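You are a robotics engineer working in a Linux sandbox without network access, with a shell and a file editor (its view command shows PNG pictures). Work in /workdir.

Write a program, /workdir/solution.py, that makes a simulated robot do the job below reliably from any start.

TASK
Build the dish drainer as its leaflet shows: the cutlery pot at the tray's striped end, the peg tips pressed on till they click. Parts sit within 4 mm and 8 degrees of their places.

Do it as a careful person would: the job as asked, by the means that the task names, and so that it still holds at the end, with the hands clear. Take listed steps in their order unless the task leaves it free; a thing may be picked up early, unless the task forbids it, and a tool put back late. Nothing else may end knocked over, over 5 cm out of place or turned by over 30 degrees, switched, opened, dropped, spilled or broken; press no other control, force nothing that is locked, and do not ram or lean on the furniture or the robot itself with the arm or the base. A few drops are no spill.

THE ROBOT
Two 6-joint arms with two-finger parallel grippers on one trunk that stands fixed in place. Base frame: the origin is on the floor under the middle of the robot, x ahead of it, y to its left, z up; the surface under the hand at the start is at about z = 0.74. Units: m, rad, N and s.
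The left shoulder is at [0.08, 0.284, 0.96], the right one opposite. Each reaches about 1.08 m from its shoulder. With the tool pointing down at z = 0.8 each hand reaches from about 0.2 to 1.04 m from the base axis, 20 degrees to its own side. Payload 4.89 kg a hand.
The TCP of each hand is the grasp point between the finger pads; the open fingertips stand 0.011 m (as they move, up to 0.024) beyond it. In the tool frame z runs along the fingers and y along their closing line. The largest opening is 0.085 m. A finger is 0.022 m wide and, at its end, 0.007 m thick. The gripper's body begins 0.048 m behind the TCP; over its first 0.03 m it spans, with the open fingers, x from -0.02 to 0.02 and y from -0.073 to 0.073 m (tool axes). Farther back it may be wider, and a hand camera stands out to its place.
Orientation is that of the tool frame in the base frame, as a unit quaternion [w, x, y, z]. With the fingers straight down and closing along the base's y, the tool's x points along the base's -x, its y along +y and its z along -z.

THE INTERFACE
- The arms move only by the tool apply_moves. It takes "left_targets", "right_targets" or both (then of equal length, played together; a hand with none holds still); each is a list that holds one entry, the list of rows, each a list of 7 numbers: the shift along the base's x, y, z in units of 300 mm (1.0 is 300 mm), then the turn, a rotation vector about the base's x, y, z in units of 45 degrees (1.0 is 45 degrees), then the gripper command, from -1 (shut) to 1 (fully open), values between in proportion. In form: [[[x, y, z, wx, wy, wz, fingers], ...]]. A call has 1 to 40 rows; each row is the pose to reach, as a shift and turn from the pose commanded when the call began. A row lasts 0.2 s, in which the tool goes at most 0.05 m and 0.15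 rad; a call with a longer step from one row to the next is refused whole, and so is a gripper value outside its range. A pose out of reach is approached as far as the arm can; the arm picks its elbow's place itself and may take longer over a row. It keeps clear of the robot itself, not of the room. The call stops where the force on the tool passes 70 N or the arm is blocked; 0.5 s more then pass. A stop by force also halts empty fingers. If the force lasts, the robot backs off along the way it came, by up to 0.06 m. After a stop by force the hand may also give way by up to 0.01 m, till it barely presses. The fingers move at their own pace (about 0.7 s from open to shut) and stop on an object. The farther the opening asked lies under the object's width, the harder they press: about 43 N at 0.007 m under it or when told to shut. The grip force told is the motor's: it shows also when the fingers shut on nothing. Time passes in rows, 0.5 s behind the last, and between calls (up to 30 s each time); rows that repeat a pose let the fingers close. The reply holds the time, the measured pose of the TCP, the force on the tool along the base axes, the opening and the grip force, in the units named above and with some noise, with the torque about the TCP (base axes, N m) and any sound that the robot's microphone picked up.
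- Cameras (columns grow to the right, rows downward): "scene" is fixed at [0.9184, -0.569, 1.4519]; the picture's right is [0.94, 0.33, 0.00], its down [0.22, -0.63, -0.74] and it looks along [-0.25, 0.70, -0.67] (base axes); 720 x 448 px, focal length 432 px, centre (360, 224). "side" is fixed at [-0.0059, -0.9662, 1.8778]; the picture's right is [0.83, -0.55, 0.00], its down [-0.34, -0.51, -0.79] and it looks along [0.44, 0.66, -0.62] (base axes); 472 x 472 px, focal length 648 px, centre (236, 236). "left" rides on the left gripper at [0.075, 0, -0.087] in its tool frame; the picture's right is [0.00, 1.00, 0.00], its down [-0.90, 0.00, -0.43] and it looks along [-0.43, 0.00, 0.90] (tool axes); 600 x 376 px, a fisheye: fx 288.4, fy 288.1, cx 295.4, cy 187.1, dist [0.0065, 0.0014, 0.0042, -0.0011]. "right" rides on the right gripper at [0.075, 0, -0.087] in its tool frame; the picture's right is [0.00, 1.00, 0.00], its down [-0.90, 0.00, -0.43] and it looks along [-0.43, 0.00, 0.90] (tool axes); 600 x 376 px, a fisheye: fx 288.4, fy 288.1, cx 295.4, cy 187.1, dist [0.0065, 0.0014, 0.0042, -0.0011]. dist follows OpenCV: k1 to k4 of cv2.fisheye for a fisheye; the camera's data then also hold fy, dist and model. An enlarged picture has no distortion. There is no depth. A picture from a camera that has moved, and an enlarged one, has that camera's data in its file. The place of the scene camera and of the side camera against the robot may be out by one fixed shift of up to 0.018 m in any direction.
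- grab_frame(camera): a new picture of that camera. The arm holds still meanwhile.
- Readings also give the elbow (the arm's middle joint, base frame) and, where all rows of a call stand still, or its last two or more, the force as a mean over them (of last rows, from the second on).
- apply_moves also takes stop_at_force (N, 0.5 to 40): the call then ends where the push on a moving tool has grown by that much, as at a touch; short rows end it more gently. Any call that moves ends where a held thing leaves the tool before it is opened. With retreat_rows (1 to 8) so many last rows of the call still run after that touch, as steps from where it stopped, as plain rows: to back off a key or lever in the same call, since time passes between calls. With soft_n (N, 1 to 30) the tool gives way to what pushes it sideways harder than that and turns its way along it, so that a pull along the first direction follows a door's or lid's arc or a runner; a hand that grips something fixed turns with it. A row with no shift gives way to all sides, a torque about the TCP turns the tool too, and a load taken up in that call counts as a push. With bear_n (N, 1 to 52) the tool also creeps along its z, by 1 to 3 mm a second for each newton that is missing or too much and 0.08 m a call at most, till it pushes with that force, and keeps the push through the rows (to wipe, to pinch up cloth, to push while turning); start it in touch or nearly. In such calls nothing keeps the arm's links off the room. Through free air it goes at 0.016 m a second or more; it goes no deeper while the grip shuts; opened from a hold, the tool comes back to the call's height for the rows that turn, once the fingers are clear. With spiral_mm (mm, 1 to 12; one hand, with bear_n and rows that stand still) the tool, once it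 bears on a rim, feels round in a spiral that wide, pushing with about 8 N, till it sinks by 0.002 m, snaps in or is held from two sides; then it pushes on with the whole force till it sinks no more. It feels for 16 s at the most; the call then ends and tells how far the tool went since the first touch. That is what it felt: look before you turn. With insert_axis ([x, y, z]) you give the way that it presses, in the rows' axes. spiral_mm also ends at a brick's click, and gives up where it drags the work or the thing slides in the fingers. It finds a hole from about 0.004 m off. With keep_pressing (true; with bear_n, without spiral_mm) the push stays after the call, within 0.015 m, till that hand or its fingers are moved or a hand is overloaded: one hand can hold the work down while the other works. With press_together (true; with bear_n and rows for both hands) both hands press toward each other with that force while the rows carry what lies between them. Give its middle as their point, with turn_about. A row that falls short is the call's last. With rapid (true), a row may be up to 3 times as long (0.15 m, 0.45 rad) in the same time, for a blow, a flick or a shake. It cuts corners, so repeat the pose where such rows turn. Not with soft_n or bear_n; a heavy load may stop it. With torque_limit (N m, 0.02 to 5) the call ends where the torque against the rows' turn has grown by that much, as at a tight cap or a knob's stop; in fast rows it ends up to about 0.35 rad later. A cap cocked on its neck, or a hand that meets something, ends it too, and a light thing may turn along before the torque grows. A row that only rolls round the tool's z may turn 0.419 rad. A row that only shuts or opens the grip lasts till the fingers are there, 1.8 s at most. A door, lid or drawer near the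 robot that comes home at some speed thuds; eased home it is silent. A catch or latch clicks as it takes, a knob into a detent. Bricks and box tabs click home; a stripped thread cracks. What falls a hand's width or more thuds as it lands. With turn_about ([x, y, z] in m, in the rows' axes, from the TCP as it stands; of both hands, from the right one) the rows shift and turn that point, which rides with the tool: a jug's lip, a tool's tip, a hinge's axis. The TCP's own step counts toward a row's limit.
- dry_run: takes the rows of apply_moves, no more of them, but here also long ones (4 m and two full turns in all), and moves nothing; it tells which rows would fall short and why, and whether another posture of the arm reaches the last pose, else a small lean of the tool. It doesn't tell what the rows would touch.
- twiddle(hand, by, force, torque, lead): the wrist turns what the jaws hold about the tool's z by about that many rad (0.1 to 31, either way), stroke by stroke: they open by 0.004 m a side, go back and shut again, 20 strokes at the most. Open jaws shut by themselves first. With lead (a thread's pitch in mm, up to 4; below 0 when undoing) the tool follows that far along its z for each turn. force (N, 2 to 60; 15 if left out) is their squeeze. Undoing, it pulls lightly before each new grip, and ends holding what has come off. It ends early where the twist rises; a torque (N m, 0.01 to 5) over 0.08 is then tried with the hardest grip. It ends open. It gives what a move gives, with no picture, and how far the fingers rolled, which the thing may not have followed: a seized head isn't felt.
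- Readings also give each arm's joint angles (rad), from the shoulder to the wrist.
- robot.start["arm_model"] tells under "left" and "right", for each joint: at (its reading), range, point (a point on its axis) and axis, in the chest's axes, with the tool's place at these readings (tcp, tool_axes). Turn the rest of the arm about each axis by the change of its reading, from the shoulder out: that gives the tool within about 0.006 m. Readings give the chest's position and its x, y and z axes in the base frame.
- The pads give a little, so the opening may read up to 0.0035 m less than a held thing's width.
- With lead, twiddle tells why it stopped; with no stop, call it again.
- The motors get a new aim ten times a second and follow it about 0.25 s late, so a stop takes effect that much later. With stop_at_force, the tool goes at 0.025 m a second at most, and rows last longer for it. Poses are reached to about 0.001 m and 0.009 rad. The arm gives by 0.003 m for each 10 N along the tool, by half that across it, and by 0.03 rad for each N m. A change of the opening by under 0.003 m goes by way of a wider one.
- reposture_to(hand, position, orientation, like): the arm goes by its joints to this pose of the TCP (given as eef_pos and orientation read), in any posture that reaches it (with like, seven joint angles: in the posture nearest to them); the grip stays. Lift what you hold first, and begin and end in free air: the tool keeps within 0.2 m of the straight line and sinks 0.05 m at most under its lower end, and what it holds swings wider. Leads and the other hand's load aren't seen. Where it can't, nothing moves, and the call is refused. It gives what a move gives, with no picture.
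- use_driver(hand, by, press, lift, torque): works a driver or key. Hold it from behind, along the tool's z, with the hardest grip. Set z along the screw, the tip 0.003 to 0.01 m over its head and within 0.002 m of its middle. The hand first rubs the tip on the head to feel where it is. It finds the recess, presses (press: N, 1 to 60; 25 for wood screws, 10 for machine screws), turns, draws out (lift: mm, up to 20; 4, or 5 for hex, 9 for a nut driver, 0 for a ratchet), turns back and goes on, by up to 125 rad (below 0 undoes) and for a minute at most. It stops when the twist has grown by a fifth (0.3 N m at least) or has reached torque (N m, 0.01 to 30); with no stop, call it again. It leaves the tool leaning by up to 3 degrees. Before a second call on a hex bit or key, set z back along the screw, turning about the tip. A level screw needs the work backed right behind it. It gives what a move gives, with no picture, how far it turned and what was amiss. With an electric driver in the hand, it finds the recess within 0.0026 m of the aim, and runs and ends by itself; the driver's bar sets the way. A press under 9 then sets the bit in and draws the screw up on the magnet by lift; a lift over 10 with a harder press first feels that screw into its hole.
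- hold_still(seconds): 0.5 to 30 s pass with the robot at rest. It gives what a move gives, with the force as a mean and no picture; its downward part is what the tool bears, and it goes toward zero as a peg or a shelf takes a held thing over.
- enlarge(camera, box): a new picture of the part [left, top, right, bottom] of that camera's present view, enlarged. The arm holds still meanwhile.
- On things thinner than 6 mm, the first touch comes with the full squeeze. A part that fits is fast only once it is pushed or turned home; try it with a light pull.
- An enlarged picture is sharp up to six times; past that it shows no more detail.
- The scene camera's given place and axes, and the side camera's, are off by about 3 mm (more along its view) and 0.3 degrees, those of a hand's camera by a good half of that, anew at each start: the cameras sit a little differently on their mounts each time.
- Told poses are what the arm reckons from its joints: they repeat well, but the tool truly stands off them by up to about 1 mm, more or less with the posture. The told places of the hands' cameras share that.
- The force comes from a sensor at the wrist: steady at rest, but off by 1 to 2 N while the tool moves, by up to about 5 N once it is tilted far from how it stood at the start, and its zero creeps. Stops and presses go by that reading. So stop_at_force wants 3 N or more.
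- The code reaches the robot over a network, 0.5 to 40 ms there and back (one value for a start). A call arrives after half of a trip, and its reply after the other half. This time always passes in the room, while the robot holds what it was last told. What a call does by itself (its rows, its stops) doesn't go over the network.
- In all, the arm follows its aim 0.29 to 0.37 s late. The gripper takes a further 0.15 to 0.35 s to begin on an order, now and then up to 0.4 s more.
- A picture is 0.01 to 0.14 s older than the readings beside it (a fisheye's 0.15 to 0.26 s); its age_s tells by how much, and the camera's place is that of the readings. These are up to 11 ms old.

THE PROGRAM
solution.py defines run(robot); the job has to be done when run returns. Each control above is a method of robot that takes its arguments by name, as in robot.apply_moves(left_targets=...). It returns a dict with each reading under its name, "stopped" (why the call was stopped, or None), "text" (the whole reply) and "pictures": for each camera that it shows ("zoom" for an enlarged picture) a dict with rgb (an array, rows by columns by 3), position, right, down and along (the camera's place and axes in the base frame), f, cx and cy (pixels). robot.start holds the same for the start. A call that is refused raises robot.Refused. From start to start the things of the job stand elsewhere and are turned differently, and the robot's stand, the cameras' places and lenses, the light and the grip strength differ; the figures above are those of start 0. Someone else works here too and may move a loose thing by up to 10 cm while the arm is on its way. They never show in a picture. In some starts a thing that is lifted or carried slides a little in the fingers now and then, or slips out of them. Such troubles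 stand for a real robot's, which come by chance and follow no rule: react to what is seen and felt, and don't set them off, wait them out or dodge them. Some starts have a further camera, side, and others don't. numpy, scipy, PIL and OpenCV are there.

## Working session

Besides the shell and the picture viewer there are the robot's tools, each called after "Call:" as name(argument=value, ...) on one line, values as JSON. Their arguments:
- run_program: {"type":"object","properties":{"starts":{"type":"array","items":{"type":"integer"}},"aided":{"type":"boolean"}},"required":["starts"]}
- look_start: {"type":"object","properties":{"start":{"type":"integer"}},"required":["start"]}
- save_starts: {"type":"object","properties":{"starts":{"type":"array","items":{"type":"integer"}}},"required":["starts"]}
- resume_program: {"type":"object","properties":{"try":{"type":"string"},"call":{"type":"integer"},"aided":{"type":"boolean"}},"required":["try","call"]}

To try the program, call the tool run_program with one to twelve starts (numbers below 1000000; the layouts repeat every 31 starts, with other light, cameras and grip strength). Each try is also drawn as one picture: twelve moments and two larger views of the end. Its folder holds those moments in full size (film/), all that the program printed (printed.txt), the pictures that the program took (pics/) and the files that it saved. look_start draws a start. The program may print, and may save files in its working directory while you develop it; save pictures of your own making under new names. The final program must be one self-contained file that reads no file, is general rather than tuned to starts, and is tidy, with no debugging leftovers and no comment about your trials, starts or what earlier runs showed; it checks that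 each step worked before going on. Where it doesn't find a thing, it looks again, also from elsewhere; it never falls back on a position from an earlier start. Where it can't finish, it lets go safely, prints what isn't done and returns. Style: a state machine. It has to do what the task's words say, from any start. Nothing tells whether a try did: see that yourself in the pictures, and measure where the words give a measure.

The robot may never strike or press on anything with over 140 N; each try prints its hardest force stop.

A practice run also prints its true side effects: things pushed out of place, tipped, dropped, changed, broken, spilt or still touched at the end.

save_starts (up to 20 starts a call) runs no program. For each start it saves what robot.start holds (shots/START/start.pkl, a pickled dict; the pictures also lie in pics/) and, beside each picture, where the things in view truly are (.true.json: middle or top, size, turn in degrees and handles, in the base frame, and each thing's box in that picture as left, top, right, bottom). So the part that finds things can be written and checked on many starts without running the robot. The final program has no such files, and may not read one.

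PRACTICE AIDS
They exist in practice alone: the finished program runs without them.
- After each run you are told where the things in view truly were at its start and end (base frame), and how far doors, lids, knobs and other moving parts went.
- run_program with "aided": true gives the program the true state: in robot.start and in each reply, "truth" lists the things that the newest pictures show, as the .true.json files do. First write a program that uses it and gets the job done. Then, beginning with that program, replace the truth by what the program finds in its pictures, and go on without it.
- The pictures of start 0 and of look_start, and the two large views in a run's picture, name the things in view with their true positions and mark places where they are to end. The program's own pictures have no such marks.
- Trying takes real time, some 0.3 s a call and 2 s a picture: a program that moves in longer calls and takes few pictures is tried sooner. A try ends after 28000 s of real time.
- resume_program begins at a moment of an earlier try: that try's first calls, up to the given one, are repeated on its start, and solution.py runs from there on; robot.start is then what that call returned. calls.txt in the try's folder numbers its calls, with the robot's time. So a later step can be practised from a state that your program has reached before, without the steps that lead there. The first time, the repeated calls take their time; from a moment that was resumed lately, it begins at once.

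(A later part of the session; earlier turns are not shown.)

```bash
cd /workdir && cat src/10_geometry.py src/20_shapes.py
```

```text
"""Build the dish drainer in the order of its leaflet.

The left hand lays the bearers and the rails; the right hand sets the long pegs, the pot, the
tips, the divider and the short pegs. Parts are found by fitting their outlines to the edges in
the hand cameras' pictures. The state machine is the class Job at the end of the file.
"""
import itertools
import re
from collections import namedtuple
from functools import cached_property, lru_cache

import cv2
import numpy as np
from numpy.linalg import inv, norm
from scipy.spatial.transform import Rotation

MM = 0.001
DEG = np.pi / 180
X, Y, Z = np.eye(3)


# ------------------------------------------------------------------------------------ geometry

def unit(v):
    return v / (norm(v, axis=-1, keepdims=True) + 1e-12)


def dot(a, b):
    return (a * b).sum(-1)


def ramp(v, zero, one):
    return np.clip((v - zero) / (one - zero), 0, 1)


def span(half, step):
    """Evenly spaced values from -half to half, with 0 among them."""
    n = int(round(half / step))
    return np.arange(-n, n + 1) * step


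def pose(place=(0, 0, 0), turn=(0, 0, 0)):
    """The 4 x 4 frame at a place, turned by a rotation vector; stacks give stacks."""
    place, turn = np.broadcast_arrays(np.asarray(place, float), np.asarray(turn, float))
    frame = np.zeros(place.shape[:-1] + (4, 4))
    frame[..., :3, :3] = Rotation.from_rotvec(turn.copy()).as_matrix()
    frame[..., :3, 3] = place
    frame[..., 3, 3] = 1
    return frame


def axes_pose(place, x, y, z):
    return np.vstack([np.column_stack([x, y, z, place]), [0, 0, 0, 1]])


def rotate(frame, vectors):
    return vectors @ np.swapaxes(frame[..., :3, :3], -1, -2)


def apply(frame, points):
    shift = frame[..., :3, 3]
    return rotate(frame, points) + (shift[:, None] if frame.ndim == 3 else shift)


def shifted(frame, shift):
    return pose(shift) @ frame


def turned(frame, turn, about):
    return pose(about, turn) @ pose(-about) @ frame


def turn_between(start, end):
    return Rotation.from_matrix(end[:3, :3] @ start[:3, :3].T).as_rotvec()


def angle(a, b):
    return np.arccos(np.clip(a @ b, -1, 1))


def grid(middle, half_x, half_y, step):
    return middle + np.stack(np.meshgrid(span(half_x, step), span(half_y, step), 0), -1).reshape(-1, 3)


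def box_points(box, step):
    """Points on the surface of a box, which is given by its low and its high corner."""
    counts = np.maximum(2, np.ceil((box[1] - box[0]) / step).astype(int) + 1)
    cells = np.indices(counts).reshape(3, -1).T
    cells = cells[((cells == 0) | (cells == counts - 1)).any(1)]
    return box[0] + cells / (counts - 1) * (box[1] - box[0])


def box_distance(points, boxes):
    """The signed distance of each point from the nearest of the boxes."""
    out = np.maximum(boxes[:, None, 0] - points, points - boxes[:, None, 1])
    return (norm(np.maximum(out, 0), axis=2) + np.minimum(out.max(2), 0)).min(0)


def behind_boxes(points, eye, boxes, grow):
    """Whether the boxes, grown on all sides, hide each point from the eye."""
    way = eye - points
    way = np.where(abs(way) < 1e-9, 1e-9, way)
    low, high = (boxes[:, None, 0] - grow - points) / way, (boxes[:, None, 1] + grow - points) / way
    enter, leave = np.minimum(low, high).max(2), np.maximum(low, high).min(2)
    return ((enter < leave) & (leave > 0) & (enter < 1)).any(0)
# ------------------------------------------------------------------------------------- the kit

Grip = namedtuple("Grip", "centre axis width opening cost")
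FINGER_ROOM = 13


class Shape:
    """The edges, the bulk and the grips of a kind of part. It is drawn in mm and kept in m.

    A row of edges holds a point, the edge's direction, the normals of its two faces, the signed
    radius of a rounded edge, and whether the edge shows also inside the part's outline.
    """

    def __init__(self, name, colour=None, round_=False):
        self.name, self.colour, self.round = name, colour, round_
        self.edges = np.zeros((0, 14))
        self.boxes = np.zeros((0, 2, 3))
        self.skin = np.zeros((0, 3))
        self.coloured = np.zeros((0, 3))
        self.grips = []
        self.flips = [np.eye(4)]
        self.rests = [np.eye(4)]
        self.brinks = []

    @cached_property
    def centre(self):
        return (self.skin.min(0) + self.skin.max(0)) / 2

    @cached_property
    def size(self):
        return np.ptp(self.skin, axis=0)

    @cached_property
    def slender(self):
        return self.size[2] > 3 * self.size[:2].min()

    @cached_property
    def safe_rests(self):
        return self.rests[1:] if self.slender else self.rests

    @cached_property
    def corners(self):
        return np.vstack([box_points(box, 1.0) for box in self.boxes])

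    @cached_property
    def symmetries(self):
        spins = pose(turn=np.outer(np.arange(24 if self.round else 1) * 15 * DEG, Z))
        return [flip @ spin for flip in self.flips for spin in spins]

    def add(self, points, along, face_a, face_b, radius=0, crease=True):
        rows = np.zeros((len(points), 14))
        rows[:, 0:3], rows[:, 3:6], rows[:, 6:9], rows[:, 9:12] = points * MM, along, face_a, face_b
        rows[:, 12], rows[:, 13] = radius * MM, crease
        self.edges = np.vstack([self.edges, rows])
        if radius > 0:
            self.add(points, along, face_a, face_b, -radius, crease)

    def line(self, start, end, face_a, face_b, step, **style):
        start, way = np.array(start, float), np.subtract(end, start)
        n = int(round(norm(way) / step))
        self.add(start + np.outer((np.arange(n) + 0.5) / max(n, 1), way), unit(way), face_a, face_b, **style)

    def ring(self, centre, half_x, half_y, corner, faces, step, **style):
        """A level rounded rectangle; its faces' normals rise from outward by these degrees."""
        for quarter, signs in enumerate([(1, 1), (-1, 1), (-1, -1), (1, -1)]):
            def normals(out):
                return [np.cos(rise * DEG) * out + np.sin(rise * DEG) * Z for rise in faces]
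            hub = np.array([(half_x - corner) * signs[0], (half_y - corner) * signs[1], 0])
            n = int(round(corner * np.pi / 2 / step))
            turns = (quarter + (np.arange(n) + 0.5) / max(n, 1)) * np.pi / 2
            out = np.column_stack([np.cos(turns), np.sin(turns), 0 * turns])
            self.add(centre + hub + corner * out, np.cross(Z, out), *normals(out), **style)
            out = [X, Y, -X, -Y][quarter]
            along, end = np.cross(Z, out), centre + hub + corner * out
            self.line(end - 2 * (hub @ along) * along, end, *normals(out), step, **style)

    def prism(self, profile, near, far, step):
        """An anticlockwise outline in x and z, drawn out along y from near to far."""
        corners = np.array([(x, 0, z) for x, z in profile], float)
        sides = np.cross(Y, unit(np.roll(corners, -1, 0) - corners))
        for i, corner in enumerate(corners):
            for y, cap in ((near, -Y), (far, Y)):
                self.line(corners[i - 1] + y * Y, corner + y * Y, sides[i - 1], cap, step)
            self.line(corner + near * Y, corner + far * Y, sides[i - 1], sides[i], step / 2,
                      crease=sides[i - 1] @ sides[i] < 0.8 and sides[i - 1, 2] * sides[i, 2] < 0.5)

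    def box(self, xs, ys, zs):
        box = np.sort(np.array([xs, ys, zs], float).T, axis=0) * MM
        self.boxes = np.concatenate([self.boxes, box[None]])
        self.skin = np.vstack([self.skin, box_points(box, 11 * MM)])

    def paint(self, xs, ys, zs):
        self.coloured = np.vstack([self.coloured, np.array(list(itertools.product(xs, ys, zs))) * MM])

    def grip(self, centre, axis, width, cost=0.0):
        """Fingers may shut here along the axis; on a round part, along any line across it."""
        self.grips.append(Grip(np.array(centre) * MM, axis, width * MM, min(width + FINGER_ROOM, 85) * MM, cost))

    def same_when_flipped(self, *axes):
        self.flips += [turned(np.eye(4), np.pi * axis, self.centre) for axis in axes]

    def may_lie(self, *quarter_turns):
        self.rests += [self.set_down(pose(turn=turn * np.pi / 2)) for turn in quarter_turns]

    def rolls_over(self, *degrees):
        """Set on an edge at these angles from upright, the part falls onto its next face."""
        self.brinks = [pose(turn=side * roll * DEG * X) for roll in degrees for side in (-1, 1)]

    def fallen(self, frame):
        """The frame in which the part comes to lie when it is let go on its lowest edge."""
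        up = max((rotate(frame @ like, rest[2, :3]) for rest in self.rests for like in self.symmetries), key=Z.dot)
        corners = apply(frame, self.corners)
        return turned(frame, unit(np.cross(up, Z)) * angle(up, Z), corners[corners[:, 2].argmin()])

    def set_down(self, frame):
        """The frame, shifted so that the part's middle is over the origin and its foot at z = 0."""
        middle = apply(frame, self.centre)
        return shifted(frame, [-middle[0], -middle[1], -apply(frame, self.skin)[:, 2].min()])


def rounded(xs, zs, radii):
    """An anticlockwise rectangle from the high corner on, with these corner radii."""
    profile = []
    for quarter, (i, j) in enumerate([(1, 1), (0, 1), (0, 0), (1, 0)]):
        r = radii[quarter]
        for turn in (quarter + np.linspace(0, 1, 4 if r else 1)) * np.pi / 2:
            profile.append((xs[i] + r * (np.cos(turn) + 1 - 2 * i), zs[j] + r * (np.sin(turn) + 1 - 2 * j)))
    return profile


TRAY_FLOOR, RAIL_SEAT, RAIL_HEIGHT, HOLE_DEPTH = 4, 16, 26, 16
BEARER_AT, RAIL_AT, LONG_HOLE, SHORT_HOLES = 105, 50, 45, (-30, -75, -120)
POT_HOLE, POT_FLOOR, TIP_DEPTH = -47, 6, 11


def tray_shape():
    s = Shape("tray", "teal")
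    s.ring((0, 0, 12.5), 148.5, 93.5, 10.5, (90, 0), 6, radius=1.5)
    s.ring((0, 0, 6), 144, 89, 6, (0, -90), 6, radius=6)
    s.ring((134, 0, TRAY_FLOOR + 0.3), 8, 70, 0, (90, 90), 4)
    s.box((-144, 144), (-89, 89), (0, TRAY_FLOOR))
    for side in (-1, 1):
        s.box((147 * side, 150 * side), (-85, 85), (5, 13))
        s.box((-140, 140), (92 * side, 95 * side), (5, 13))
        s.grip((148.5 * side, 0, 15), X, 4)
        s.grip((0, 93.5 * side, 15), Y, 4)
    s.paint([134], [0, -28, 28, -14, 14, -62, 62], [TRAY_FLOOR])
    return s


def bearer_shape():
    s = Shape("bearer", "dark")
    notch = [(14.9, 28), (13.4, 26.5), (13.4, 18), (-13.4, 18), (-13.4, 26.5), (-14.9, 28)]
    notches = [(at + x, z) for at in (RAIL_AT, -RAIL_AT) for x, z in notch]
    s.prism([(-89, 0), (89, 0), (89, 26.5), (87.5, 28), *notches, (-87.5, 28), (-89, 26.5)], -11, 11, 5)
    s.box((-89, 89), (-11, 11), (0, 18))
    for xs in ((-89, -63.4), (-36.6, 36.6), (63.4, 89)):
        s.box(xs, (-11, 11), (0, 27.5))
    s.paint([0, -82, 82, -50, 50, -25, 25], [0, -5, 5], [13])
    for x in (0, -20, 20):
        s.grip((x, 0, 19), Y, 22, abs(x) / 25)
    for z, cost in ((27.5, 1.5), (30.5, 1.7), (32, 2)):
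        s.grip((0, 0, z), X, 73.2, cost)
    s.grip((0, 0, 1), Y, 22, 3)
    for side in (-1, 1):
        s.grip((0, 10 * side, 14), Z, 28, 3)
    s.same_when_flipped(Z)
    s.may_lie(X, 2 * X)
    s.rolls_over(135)
    return s


def rail_shape():
    s = Shape("rail", "light")
    notch = [(-12.9, 0), (-11.4, 1.5), (-11.4, 6), (11.4, 6), (11.4, 1.5), (12.9, 0)]
    notches = [(at + x, z) for at in (-BEARER_AT, BEARER_AT) for x, z in notch]
    s.prism([(-140, 0), *notches, (140, 0), (140, RAIL_HEIGHT), (-140, RAIL_HEIGHT)], -13, 13, 6)
    for x in (LONG_HOLE, *SHORT_HOLES):
        s.ring((x, 0, RAIL_HEIGHT), 6.2, 6.2, 6.2, (90, 90), 1.6)
    s.box((-140, 140), (-13, 13), (6, RAIL_HEIGHT))
    for xs in ((-140, -117), (-93, 93), (117, 140)):
        s.box(xs, (-13, 13), (0, 8))
    s.paint([0, -134, 134, -98, 98, -52, 70], [0, -6, 6], [18])
    for x in (0, -15, 15):
        s.grip((x, 0, 15), Y, 26, abs(x) / 10)
    s.grip((0, 0, 0), Y, 26, 3)
    for side in (-1, 1):
        s.grip((0, 13 * side, 13), Z, 26, 3)
    s.may_lie(X, -X, 2 * X)
    s.rolls_over(36, 126)
    return s


def peg_shape(name, colour, length):
    s = Shape(name, colour, round_=True)
    for z, r, faces in ((0, 4.5, (-90, -45)), (1.5, 6, (-45, 0)), (length - 1.5, 6, (0, 45)), (length, 4.5, (45, 90))):
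        s.ring((0, 0, z), r, r, r, faces, 1.2, crease=r < 6)
    s.line((0, 0, 2), (0, 0, length - 2), 0 * Z, 0 * Z, 2.5, radius=6)
    s.box((-6, 6), (-6, 6), (0, length))
    s.paint([0], [0], length * np.array([0.5, 0.07, 0.93, 0.2, 0.8, 0.35, 0.65]))
    for z, cost in ((12, 0), (length - 12, 0), (25, 1), (length - 25, 1), (length / 2, 3)):
        s.grip((0, 0, z), None, 12, cost)
    s.same_when_flipped(X)
    s.may_lie(Y)
    return s


def pot_shape():
    s = Shape("pot", "teal")
    s.prism([(-62, 0), (-29, 0), (-29, POT_FLOOR), (-62, POT_FLOOR)], -62, 62, 7)
    s.edges = s.edges[s.edges[:, 0] < -30 * MM]
    s.ring((0, 0, 85), 29, 62, 8, (90, 0), 4, crease=False)
    s.ring((0, 0, 85), 26, 59, 5, (90, 180), 4, crease=False)
    s.line((29, -54, 0), (29, 54, 0), X, -Z, 5)
    for side in (-1, 1):
        s.ring((POT_HOLE, RAIL_AT * side, POT_FLOOR), 7, 7, 7, (90, 90), 1.6)
        for x in (-12, 0, 12):
            s.ring((x, 32 * side, POT_FLOOR + 0.3), 2, 15, 0, (90, 90), 4)
        for end in (-1, 1):
            s.line((21 * end, 54 * side, 8), (21 * end, 54 * side, 80), end * X, side * Y, 5, radius=8)
        s.box((26 * side, 29 * side), (-57, 57), (0, 84))
        s.box((-24, 24), (59 * side, 62 * side), (0, 84))
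    s.box((-62, 26), (-62, 62), (0, POT_FLOOR))
    s.paint([0, -20, 20], [0, -52, 52], [45, 78])
    s.paint([-48], [-28, 0, 28], [3])
    s.grip((0, 0, 71), X, 58)
    for side in (-1, 1):
        s.grip((0, 60.5 * side, 74), Y, 3, 5)
    s.may_lie(X, -X, Y, -Y * 1.24, 2 * X)
    return s


def tip_shape():
    s = Shape("tip", "teal", round_=True)
    s.ring((0, 0, 18.6), 8, 8, 8, (90, 22), 1.2)
    s.ring((0, 0, 14), 10, 10, 10, (22, 0), 1.2, crease=False)
    s.ring((0, 0, 1), 10, 10, 10, (0, -90), 1.2)
    s.ring((0, 0, 0), 6.3, 6.3, 6.3, (-90, -90), 1.2)
    s.line((0, 0, 1), (0, 0, 13), 0 * Z, 0 * Z, 1.5, radius=10)
    s.box((-10, 10), (-10, 10), (0, 19))
    s.paint([0, -3, 3], [0, -3, 3], [10])
    s.grip((0, 0, 10), None, 20)
    s.may_lie(Y, 2 * X)
    return s


def divider_shape():
    s = Shape("divider", "white")
    s.prism(rounded((-25, 25), (0, 98), (6, 6, 6, 6)), -2, 2, 3)
    s.box((-25, 25), (-2, 2), (5, 93))
    s.box((-20, 20), (-2, 2), (0, 98))
    s.paint([0, -18, 18], [0], [49, 8, 90])
    for z in (92, 6):
        s.grip((0, 0, z), Y, 4)
    for z in (88, 10):
        s.grip((0, 0, z), X, 50, 3)
    s.same_when_flipped(X, Y, Z)
    s.may_lie(X)
    return s


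TRAY, BEARER, RAIL, POT = tray_shape(), bearer_shape(), rail_shape(), pot_shape()
TIP, DIVIDER = tip_shape(), divider_shape()
SHORT_PEG, LONG_PEG = peg_shape("short peg", "light", 80), peg_shape("long peg", "dark", 125)
SOCKETS = [(LONG_PEG if x == 50 else SHORT_PEG, pose((x * MM, y * MM, 4 * MM)))
           for x in (-100, -50, 0, 50) for y in (-24, 24)] + [(DIVIDER, pose((105 * MM, 0, 4 * MM), np.pi / 2 * Z))]


def block_shape():
    """The block in which the pegs and the divider come."""
    s = Shape("peg block", "wood")
    s.prism([(-120, 0), (125, 0), (125, 22), (-120, 22)], -42, 42, 8)
    s.box((-120, 125), (-42, 42), (0, 22))
    s.paint([0, -112, 80, -60], [0, -29, 29], [18])
    return s


def leaflet_shape():
    """The leaflet's board, which leans back from its lower edge."""
    s = Shape("leaflet")
    s.prism([(0, 0), (4, 0), (163, 254), (159, 254)], -210, 210, 10)
    for step in range(20):
        s.box((8 * step, 8 * step + 8), (-210, 210), (12.7 * step, 12.7 * step + 10))
    return s


BLOCK, LEAFLET = block_shape(), leaflet_shape()


def fingertip(opening):
    """How far the fingertips stand beyond the TCP."""
    return np.sqrt(0.0571 ** 2 - (opening / 2 - 0.0056) ** 2) - 0.0336


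def pads_shape(opening):
    s = Shape("finger pads")
    gap, tip = opening / 2 / MM, fingertip(opening) / MM
    half = [(11, tip - 37.4), (11, tip - 3.9), (9.67, tip - 1.33), (7.1, tip)]
    for side in (-1, 1):
        s.prism(half + [(-x, z) for x, z in half[::-1]], *sorted((side * gap, side * (gap + 6.6))), 1.5)
        s.line((11, side * (gap + 1.57), tip - 37), (11, side * (gap + 1.57), tip - 4), X, X, 1.5)
        s.box((-11, 11), (side * gap, side * (gap + 6.6)), (tip - 37.4, tip - 2))
    return s


FINGER_BOXES = 10


@lru_cache(None)
def hand_shape(opening):
    """The gripper in the tool frame: the fingers with their links, then the wrist and the camera."""
    s = Shape("hand")
    gap, tip = opening / 2 / MM, fingertip(opening) / MM
    for side in (-1, 1):
        s.box((-11, 11), (side * gap, side * (gap + 7)), (tip - 38, tip - 2))
        s.box((-9, 9), (side * gap, side * (gap + 7)), (tip - 6, tip))
        s.box((-8, 8), (side * gap, side * (gap + 13.5)), (tip - 40, tip - 6))
        s.box((-16, 16), (side * gap, side * (gap + 26)), (tip - 58, tip - 40))
        s.box((-19, 19), (0, side * (62 + gap / 4)), (-100, -48))
    s.box((-35, 35), (-35, 35), (-200, -100))
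    s.box((38, 95), (-15, 15), (-127, -84))
    s.box((-58, -34), (-17, 17), (-124, -84))
    return s


class Body:
    """A thing in the room, where it was last seen, and the body on which it rides, if any."""

    def __init__(self, shape, frame, base=None):
        self.shape, self.frame, self.base = shape, frame, base

    @property
    def centre(self):
        return apply(self.frame, self.shape.centre)

    @property
    def skin(self):
        return apply(self.frame, self.shape.skin)

    def moved(self, motion):
        return Body(self.shape, motion @ self.frame)

    def distance(self, points):
        return box_distance(apply(inv(self.frame), points), self.shape.boxes)

    def hides(self, points, eye, grow):
        back = inv(self.frame)
        return behind_boxes(apply(back, points), apply(back, eye), self.shape.boxes, grow)
```

```bash
cd /workdir && cat src/70_job.py
```

```text
# ------------------------------------------------------------------------------------- the job

PARKING = np.array([0.42, 0.28, 1.36])
ELSEWHERE = np.array([(0, 0, 0), (-0.5, -1, 0), (0.5, 1, 0), (-1, 0.5, 0), (1, -0.5, 0)])
LOOKOUTS = np.array([(-0.06, -0.08, 0.22), (0.06, 0, 0.22), (-0.06, 0.08, 0.22)])
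PATIENCE = 20


class Seat:
    """Where a part belongs, and from how high above that it is guided.

    A mate names the seat of a support, a point of that support, and the part's point that meets it.
    """

    def __init__(self, shape, entry, *mates):
        self.shape, self.entry, self.part = shape, entry * MM, None
        self.supports = [seat for seat, _, _ in mates]
        self.theirs, self.own = (np.array([mate[i] for mate in mates]) * MM for i in (1, 2))
        self.tries = self.misses = 0

    @property
    def points(self):
        return np.array([apply(seat.part.frame if seat.part else seat.frame, point)
                         for seat, point in zip(self.supports, self.theirs)])

    @property
    def frame(self):
        points = self.points
        theirs, own = points[-1] - points[0], self.own[-1] - self.own[0]
        turn = np.arctan2(theirs[1], theirs[0]) - np.arctan2(own[1], own[0])
        return pose(points.mean(0), turn * Z) @ pose(-self.own.mean(0))

    def holds(self, part):
        """Whether a part sits here, well within what the job allows."""
        frame, axes = self.frame, [2] if self.shape.round else [0, 2]
        off = part.centre - apply(frame, self.shape.centre)
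        turn = min(max(angle(frame[:3, i], (part.frame @ flip)[:3, i]) for i in axes) for flip in self.shape.flips)
        return norm(off[:2]) < 2.5 * MM and abs(off[2]) < 3 * MM and turn < 5 * DEG


def leaflet_steps(tray):
    """The seats of all parts, in the leaflet's order."""
    base, sides = Seat(TRAY, 0), (-1, 1)
    base.part = tray
    bearers = [Seat(BEARER, 10, *((base, (BEARER_AT * end, 75 * side, TRAY_FLOOR), (75 * side, 0, 0))
                                  for side in sides)) for end in sides]
    rails = [Seat(RAIL, 16, *((bearer, (RAIL_AT * side, 0, 28), (BEARER_AT * end, 0, 16))
                              for end, bearer in zip(sides, bearers))) for side in sides]
    long_pegs, short_pegs = ([Seat(peg, HOLE_DEPTH, (rail, (x, 0, RAIL_HEIGHT), (0, 0, HOLE_DEPTH)))
                              for x in holes for rail in rails]
                             for peg, holes in ((LONG_PEG, [LONG_HOLE]), (SHORT_PEG, SHORT_HOLES)))
    proud = 125 - HOLE_DEPTH
    pot = Seat(POT, proud, *((peg, (0, 0, 125), (POT_HOLE, RAIL_AT * side, proud))
                             for side, peg in zip(sides, long_pegs)))
    tips = [Seat(TIP, TIP_DEPTH, (peg, (0, 0, 125), (0, 0, TIP_DEPTH))) for peg in long_pegs]
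    divider = Seat(DIVIDER, 85 - POT_FLOOR, *((pot, (25 * side, 0, 85), (25 * side, 0, 85 - POT_FLOOR))
                                              for side in sides))
    return [*bearers, *rails, *long_pegs, pot, *tips, divider, *short_pegs]


class Job:
    """The state machine: each state is a method that returns the next state, or None at the end.

    get_ready > survey > choose > approach > grasp > carry > insert > check > choose ... > inspect
    > withdraw > report is the plain way. A state whose check fails raises a Setback, which leads
    to recover, or to withdraw once a seat has had too many tries.
    """

    def __init__(self, robot):
        self.robot, self.room = robot, Room()
        self.left, self.right = Hand(robot, "left", 1), Hand(robot, "right", -1)
        self.tray, block = Body(TRAY, np.eye(4)), Body(BLOCK, np.eye(4))
        self.room.lost = [self.tray, block, *(Body(shape, socket, block) for shape, socket in SOCKETS),
                          *(Body(shape, np.eye(4)) for shape in (POT, RAIL, RAIL, BEARER, BEARER, TIP, TIP))]
        self.seats = leaflet_steps(self.tray)
        self.hand, self.seat = self.left, self.seats[0]
        self.part = self.plan = self.errand = self.origin = None
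        self.sighted = []
        self.setbacks = self.searches = 0

    def run(self):
        state = self.get_ready
        while state:
            try:
                state = state()
            except (Setback, self.robot.Refused) as trouble:
                print("Setback in %s: %s." % (state.__name__, trouble))
                self.setbacks += 1
                self.seat.tries += 1
                state = (self.recover if self.seat.tries < PATIENCE else
                         self.withdraw if self.seat.tries < PATIENCE + 4 else self.report)

    # ---- moving and looking

    @property
    def elsewhere(self):
        """A level direction that changes with each setback, so that no look is just repeated."""
        return ELSEWHERE[self.setbacks % len(ELSEWHERE)]

    @property
    def empty_seats(self):
        return [seat for seat in self.seats if not seat.part or seat.part in self.room.lost]

    @property
    def top_seats(self):
        """The filled seats on whose parts nothing is built yet."""
        filled = [seat for seat in self.seats if seat.part]
        return [seat for seat in filled if not any(seat in other.supports for other in filled)]

    @property
    def missing(self):
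        return next(body for body in self.room.lost if not body.base)

    def hands_for(self, shape):
        return (self.left, self.right) if shape in (TRAY, BEARER, RAIL) else (self.right, self.left)

    def use(self, hand):
        """Make this the working hand, with the other one parked."""
        if self.hand is not hand:
            self.park()
        self.hand = hand

    def park(self):
        self.travel(downward(PARKING * (1, self.hand.side, 1)))

    def travel(self, goal):
        self.hand.follow(*self.room.route(self.hand, goal))

    def look_over_table(self):
        """Views of the whole table, each half of it by its own hand."""
        views = []
        for hand in (self.right, self.left):
            self.use(hand)
            hand.opening = WIDE_OPEN
            for x, pitch in ((0.35, 0), (0.58, 0), (0.8, 15 * DEG)):
                place = (x, 0.26, self.room.level + 0.34) + 0.1 * self.elsewhere
                self.travel(downward(place * (1, hand.side, 1), pitch))
                views.append(hand.view())
        return views

    def look_round(self, point, closely=None):
        """Views of a place from three sides: whole ones, or enlarged round some points."""
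        if not self.hand.load:
            self.use(self.left if point[1] > 0.3 else self.right if point[1] < -0.1 else self.hand)
        hand, views = self.hand, []
        for offset in LOOKOUTS + 0.03 * self.elsewhere:
            self.travel(self.room.lookout(hand, point, offset))
            if hand.opening < WIDE_OPEN and not hand.load:
                hand.open_to(WIDE_OPEN)
            views.append(hand.view(closely))
        return views

    def lose(self, body):
        """Give a body up for lost, and break off the present step."""
        self.room.lose(body)
        raise Setback("the %s is not where it should be" % body.shape.name)

    def locate(self, bodies, points):
        """Look at bodies, closely round the points, and bring their frames up to date."""
        room, views = self.room, [self.hand.view(), self.hand.view(points)]
        base = bodies[0].base or bodies[0]
        steady = [base] + [rider for rider in room.group(base)[1:] if not rider.shape.round and rider is not self.part]
        for group in [steady] + [[body] for body in bodies if body is not base]:
            found = track(room, views, group, room.leeway(group[0]), group[0].frame if group[0].base else None)
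            if found:
                room.move(group[0], found.motion)
            elif group[0] in (base, self.part) or gone(room, views, group[0]):
                self.lose(group[0])
        if not self.hand.load:
            self.review(views[:1], [body for body in room.bodies if body is not base and not body.base])

    def review(self, views, bodies):
        """Make sure that none of these things has gone from its place."""
        for body in bodies:
            if body.shape is not LEAFLET and gone(self.room, views, body):
                self.lose(body)

    def locate_load(self):
        """See how the part sits in the fingers, where it may have slid or swung. Tell whether it shows."""
        room, hand, part = self.room, self.hand, self.part
        pads, views = hand.tool @ pose(0.015 * Z), [hand.view(part.skin)]
        found = track(room, views, [part], IN_HAND, pads)
        if not found:
            swings = [pads @ pose(slide * Z, pitch * Y) @ inv(pads)
                      for slide in span(7 * MM, 7 * MM) for pitch in span(90 * DEG, 5 * DEG)]
            found = best_fit(views + [hand.view()], [part], swings, IN_HAND, room.bodies, axes=pads, reaches=FAR_TO_NEAR)
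        if found.share > RECOGNISED:
            room.move(part, found.motion)
            hand.carries(part)
        return found.share > RECOGNISED

    def take_hold(self):
        hand, plan = self.hand, self.plan
        hand.follow(plan.pick @ pose(-0.03 * Z))
        if not hand.feel_to(plan.pick, 8) and hand.height_over(plan.pick) > 3 * MM:
            raise Setback("the fingers met something at the %s" % self.part.shape.name)
        hand.open_to(0)
        allowed = 4 * MM + 0.5 * plan.grip.width * (self.errand == self.set_aside)
        if hand.width < 0.8 * MM or abs(hand.width - plan.grip.width) > allowed:
            raise Setback("the fingers did not get the %s" % self.part.shape.name)

    def put_down(self, goal):
        """Set the load down gently on the table, in this frame if its hold allows, and let go of it."""
        room, hand, part = self.room, self.hand, self.part
        self.travel(shifted(goal, 0.03 * Z) @ inv(hand.hold))
        if self.locate_load() and not room.can_place(hand, goal, 0.03):
            goal = room.unloading(hand)
        self.travel(shifted(goal, 0.02 * Z) @ inv(hand.hold))
        hand.feel_to(shifted(goal, -0.012 * Z) @ inv(hand.hold), 4, step=2 * MM)
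        hand.let_go(5 if abs(hand.tool[2, 1]) > 0.6 else FINGER_ROOM)
        part.frame = part.shape.fallen(goal)
        room.lower_to_table(part)

    def errands(self):
        """What could be done next, the best first: each a plan, if there is one, and its state."""
        room, seat = self.room, self.seat
        hands, lift = self.hands_for(seat.shape), seat.entry + 0.03
        if seat.shape in (BEARER, LONG_PEG) and seat.tries < 5:
            places = [(self.hands_for(empty.shape)[0], empty.frame[:3, 3]) for empty in self.empty_seats]
            shift = room.tray_shift(room.group(self.tray), places)
            if shift is not None:
                yield room.plan(self.hands_for(TRAY), self.tray, [shifted(self.tray.frame, shift)]), self.draw_tray
        parts = [part for part in room.all(seat.shape) if part.base is not self.tray]
        parts.sort(key=lambda part: (part is not self.part, norm(part.centre[:2] - (0.3, 0))))
        for part in parts:
            yield room.plan(hands, part, [seat.frame], lift=lift, limit=12 if part.shape.slender else 9), self.carry
            if room.leeway(part) is TUMBLED:
                break
        for part in parts:
            yield room.relay(hands, part, seat), self.set_aside
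            yield room.plan(hands, part, [seat.frame], lift=lift), self.carry
            yield room.turn_over(hands, part), self.set_aside

    # ---- states

    def get_ready(self):
        """Raise both hands, and learn how their cameras sit on them."""
        for self.hand in (self.left, self.right):
            for offset in ELSEWHERE:
                self.travel(downward((PARKING + 0.08 * offset) * (1, self.hand.side, 1)))
                if self.hand.calibrate():
                    break
        return self.survey

    def survey(self):
        """Find the table's bounds and all things of the kit."""
        room, views = self.room, self.look_over_table()
        if room.front is None and not find_surroundings(room, views):
            raise Setback("the table's edges do not show")
        for body in [body for body in room.lost if not body.base]:
            for frame in sightings(room, views, body, room.places())[:1]:
                room.regain(body, frame)
        if room.lost:
            raise Setback("the %s does not show" % self.missing.shape.name)
        room.level = np.median([body.frame[2, 3] for body in room.bodies if not body.base])
        return self.choose

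    def choose(self):
        """Take the leaflet's next seat, and decide how to fill it."""
        if not self.empty_seats:
            return self.inspect
        self.seat = self.empty_seats[0]
        self.seat.tries += 1
        if self.seat.tries >= PATIENCE:
            return self.withdraw
        for plan, errand in self.errands():
            if plan:
                self.plan, self.part, self.errand = plan, plan.part, errand
                return self.approach
        raise Setback("no hand can get at a %s" % self.seat.shape.name)

    def approach(self):
        """Bring the open hand over the part, and see exactly where that lies."""
        plan, part, before = self.plan, self.part, self.part.frame
        self.use(plan.hand)
        self.hand.opening = plan.grip.opening
        self.travel(plan.pick @ pose(-STANDOFF * Z))
        self.locate([part], part.skin)
        self.plan = plan._replace(pick=part.frame @ inv(before) @ plan.pick)
        if norm((self.plan.pick - plan.pick)[:3, 3]) > 8 * MM or norm(turn_between(before, part.frame)) > 6 * DEG:
            return self.choose
        if part is self.tray:
            return self.draw_tray
        return self.check if self.seat.holds(part) else self.grasp

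    def draw_tray(self):
        """Slide the tray by its rim to where both hands reach all of it."""
        hand, tray = self.hand, self.tray
        self.take_hold()
        start = hand.tool
        hand.feel_to(shifted(start, (self.plan.goal - tray.frame)[:3, 3] * (1, 1, 0)), 15, step=0.02)
        self.room.move(tray, pose((hand.tool - start)[:3, 3] * (1, 1, 0)))
        hand.let_go()
        self.locate([tray], tray.skin)
        return self.choose

    def grasp(self):
        """Grip the part and lift it."""
        hand, part = self.hand, self.part
        self.take_hold()
        self.origin, part.frame = part.frame, hand.tool @ self.plan.hold
        part.base, hand.clicked = None, False
        hand.carries(part)
        hand.follow(shifted(hand.tool, 0.03 * Z), step=8 * MM)
        return self.errand

    def set_aside(self):
        """Lay the part down where it can be gripped better."""
        self.put_down(self.plan.goal)
        self.locate([self.part], self.part.skin)
        return self.choose

    def carry(self):
        """Take the part over its seat, and look closely at both."""
        room, hand, seat = self.room, self.hand, self.seat
        marks = np.vstack([seat.points + way * 8 * MM for way in (X, Y, -X, -Y)])
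        above = shifted(seat.frame, (seat.entry + 0.02) * Z + 0.03 * self.elsewhere)
        self.travel(room.viewpoint(hand, above @ inv(hand.hold), marks))
        if not self.locate_load():
            raise Setback("the %s does not show in the hand" % seat.shape.name)
        self.locate(list(dict.fromkeys(support.part for support in seat.supports)),
                    np.vstack([seat.points + way * 0.04 for way in (X, Y, -X, -Y, -Z)]))
        return self.insert if room.can_place(hand, seat.frame, seat.entry + 0.02) else self.unload

    def insert(self):
        """Lower the part into its seat by feel, and press it home."""
        hand, seat = self.hand, self.seat
        aim = 1.1 * MM * ELSEWHERE[max(0, seat.misses - 1) % len(ELSEWHERE)]
        home = shifted(seat.frame, aim) @ inv(hand.hold)
        mouth = shifted(home, seat.entry * Z)
        hand.follow(shifted(mouth, 0.02 * Z), shifted(mouth, 5 * MM * Z), step=0.02)
        if not hand.feel_to(shifted(mouth, -6 * MM * Z), 7, step=1.5 * MM):
            hand.press_down(10)
        if hand.height_over(mouth) < -4 * MM:
            hand.feel_to(shifted(home, -1 * MM * Z), 10, step=2 * MM if seat.entry < 0.03 else 4.5 * MM)
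            hand.press_down(12 if seat.shape is TIP else 9)
        high = hand.height_over(home)
        if high > min(seat.entry / 2, 7 * MM) and not hand.clicked:
            seat.misses += 1
            hand.follow(shifted(mouth, 0.02 * Z), step=8 * MM)
            raise Setback("the %s stopped %.0f mm too high" % (seat.shape.name, high / MM))
        hand.let_go()
        return self.check

    def check(self):
        """See that the part sits where it belongs."""
        seat, part = self.seat, self.part
        part.frame, part.base = seat.frame, self.tray
        self.locate([part], part.skin)
        if seat.shape is TIP and not self.hand.clicked:
            return self.press_tip
        if not seat.holds(part):
            raise Setback("the %s sits askew" % part.shape.name)
        seat.part, self.setbacks = part, 0
        return self.choose

    def press_tip(self):
        """Press harder on a tip that has not clicked, with the ends of the shut fingers."""
        hand = self.hand
        touch = downward(apply(self.part.frame, TIP.size[2] * Z) + fingertip(0) * Z)
        hand.open_to(0)
        self.travel(shifted(touch, 0.01 * Z))
        hand.feel_to(shifted(touch, -6 * MM * Z), 5, step=1.5 * MM)
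        hand.press_down(35)
        hand.follow(shifted(touch, 0.035 * Z), step=0.02)
        hand.open_to(self.plan.grip.opening)
        if not hand.clicked:
            print("A tip was pressed on hard, but no click was heard.")
        hand.clicked = True
        return self.check

    def inspect(self):
        """Look over the whole drainer once more."""
        self.review(self.look_round(self.tray.centre), [seat.part for seat in self.top_seats])
        return self.withdraw

    def recover(self):
        """After a setback, see what the hand still holds, and get it clear if it is empty."""
        hand = self.hand
        if not self.plan:
            return self.get_ready if self.room.front is None else self.survey
        if hand.dropped:
            self.room.lose(hand.load)
            self.room.lower_to_table(hand.load)
        if self.part.base is self.tray and not any(seat.part is self.part for seat in self.seats):
            self.part.base = None
        if hand.dropped or not hand.load:
            hand.let_go()
        return self.resume

    def resume(self):
        """Decide where to take up the job again."""
        if not self.hand.load:
            return self.search if self.room.lost else self.choose
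        if self.searches or self.setbacks % 7 == 0 or not (self.room.lost or self.seat is self.empty_seats[0]):
            return self.unload
        return self.search if self.room.lost else self.errand

    def unload(self):
        """Put down a part that cannot go to its seat for now, or not as it is held."""
        self.put_down(self.room.unloading(self.hand))
        self.locate([self.part], self.part.skin)
        return self.resume

    def search(self):
        """Look for a missing thing: round where it was and all over the table, by turns."""
        room, body = self.room, self.missing
        self.searches += 1
        if self.searches % 2:
            views, places = self.look_round(body.centre), room.places(body.centre)
        else:
            views, places = self.look_over_table(), room.places()
        guesses = [body.frame] + [frame for frame in (self.seat.frame, self.origin) if body is self.part and frame is not None]
        guesses = [frame for frame in guesses if not gone(room, views, Body(body.shape, frame))]
        self.sighted = guesses + sightings(room, views, body, places, len(body.shape.rests) > 1)[:12]
        return self.confirm

    def confirm(self):
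        """Look closely at the likeliest sighting of the missing thing."""
        room, body = self.room, self.missing
        if not self.sighted:
            raise Setback("the %s does not show" % body.shape.name)
        first = Body(body.shape, self.sighted[0])
        alike = [norm(apply(frame, body.shape.centre) - first.centre) < 0.03 for frame in self.sighted]
        starts = [frame @ inv(body.frame) for frame, same in zip(self.sighted, alike) if same]
        self.sighted = [frame for frame, same in zip(self.sighted, alike) if not same]
        found = best_fit(self.look_round(first.centre, first.skin), room.group(body), starts, room.leeway(first),
                         room.bodies, reaches=FAR_TO_NEAR)
        if found.share < CERTAIN:
            return self.confirm
        room.regain(body, found.motion @ body.frame)
        self.searches = 0
        for seat in self.seats:
            if seat.part is body:
                stays = seat.holds(body) or seat not in self.top_seats
                seat.part, body.base = (body, self.tray) if stays else (None, None)
        return self.resume

    def withdraw(self):
        """Put down what is held, and take the hands clear."""
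        hand = self.hand
        if hand.load and not hand.dropped:
            self.put_down(self.room.unloading(hand))
        if not hand.opening:
            hand.let_go()
        self.park()
        return self.report

    def report(self):
        """Say what is not done, if anything."""
        undone = [seat.shape.name for seat in self.empty_seats]
        print("Not done, still to be fitted: %s." % ", ".join(undone) if undone else "The drainer is built.")


def run(robot):
    Job(robot).run()
```

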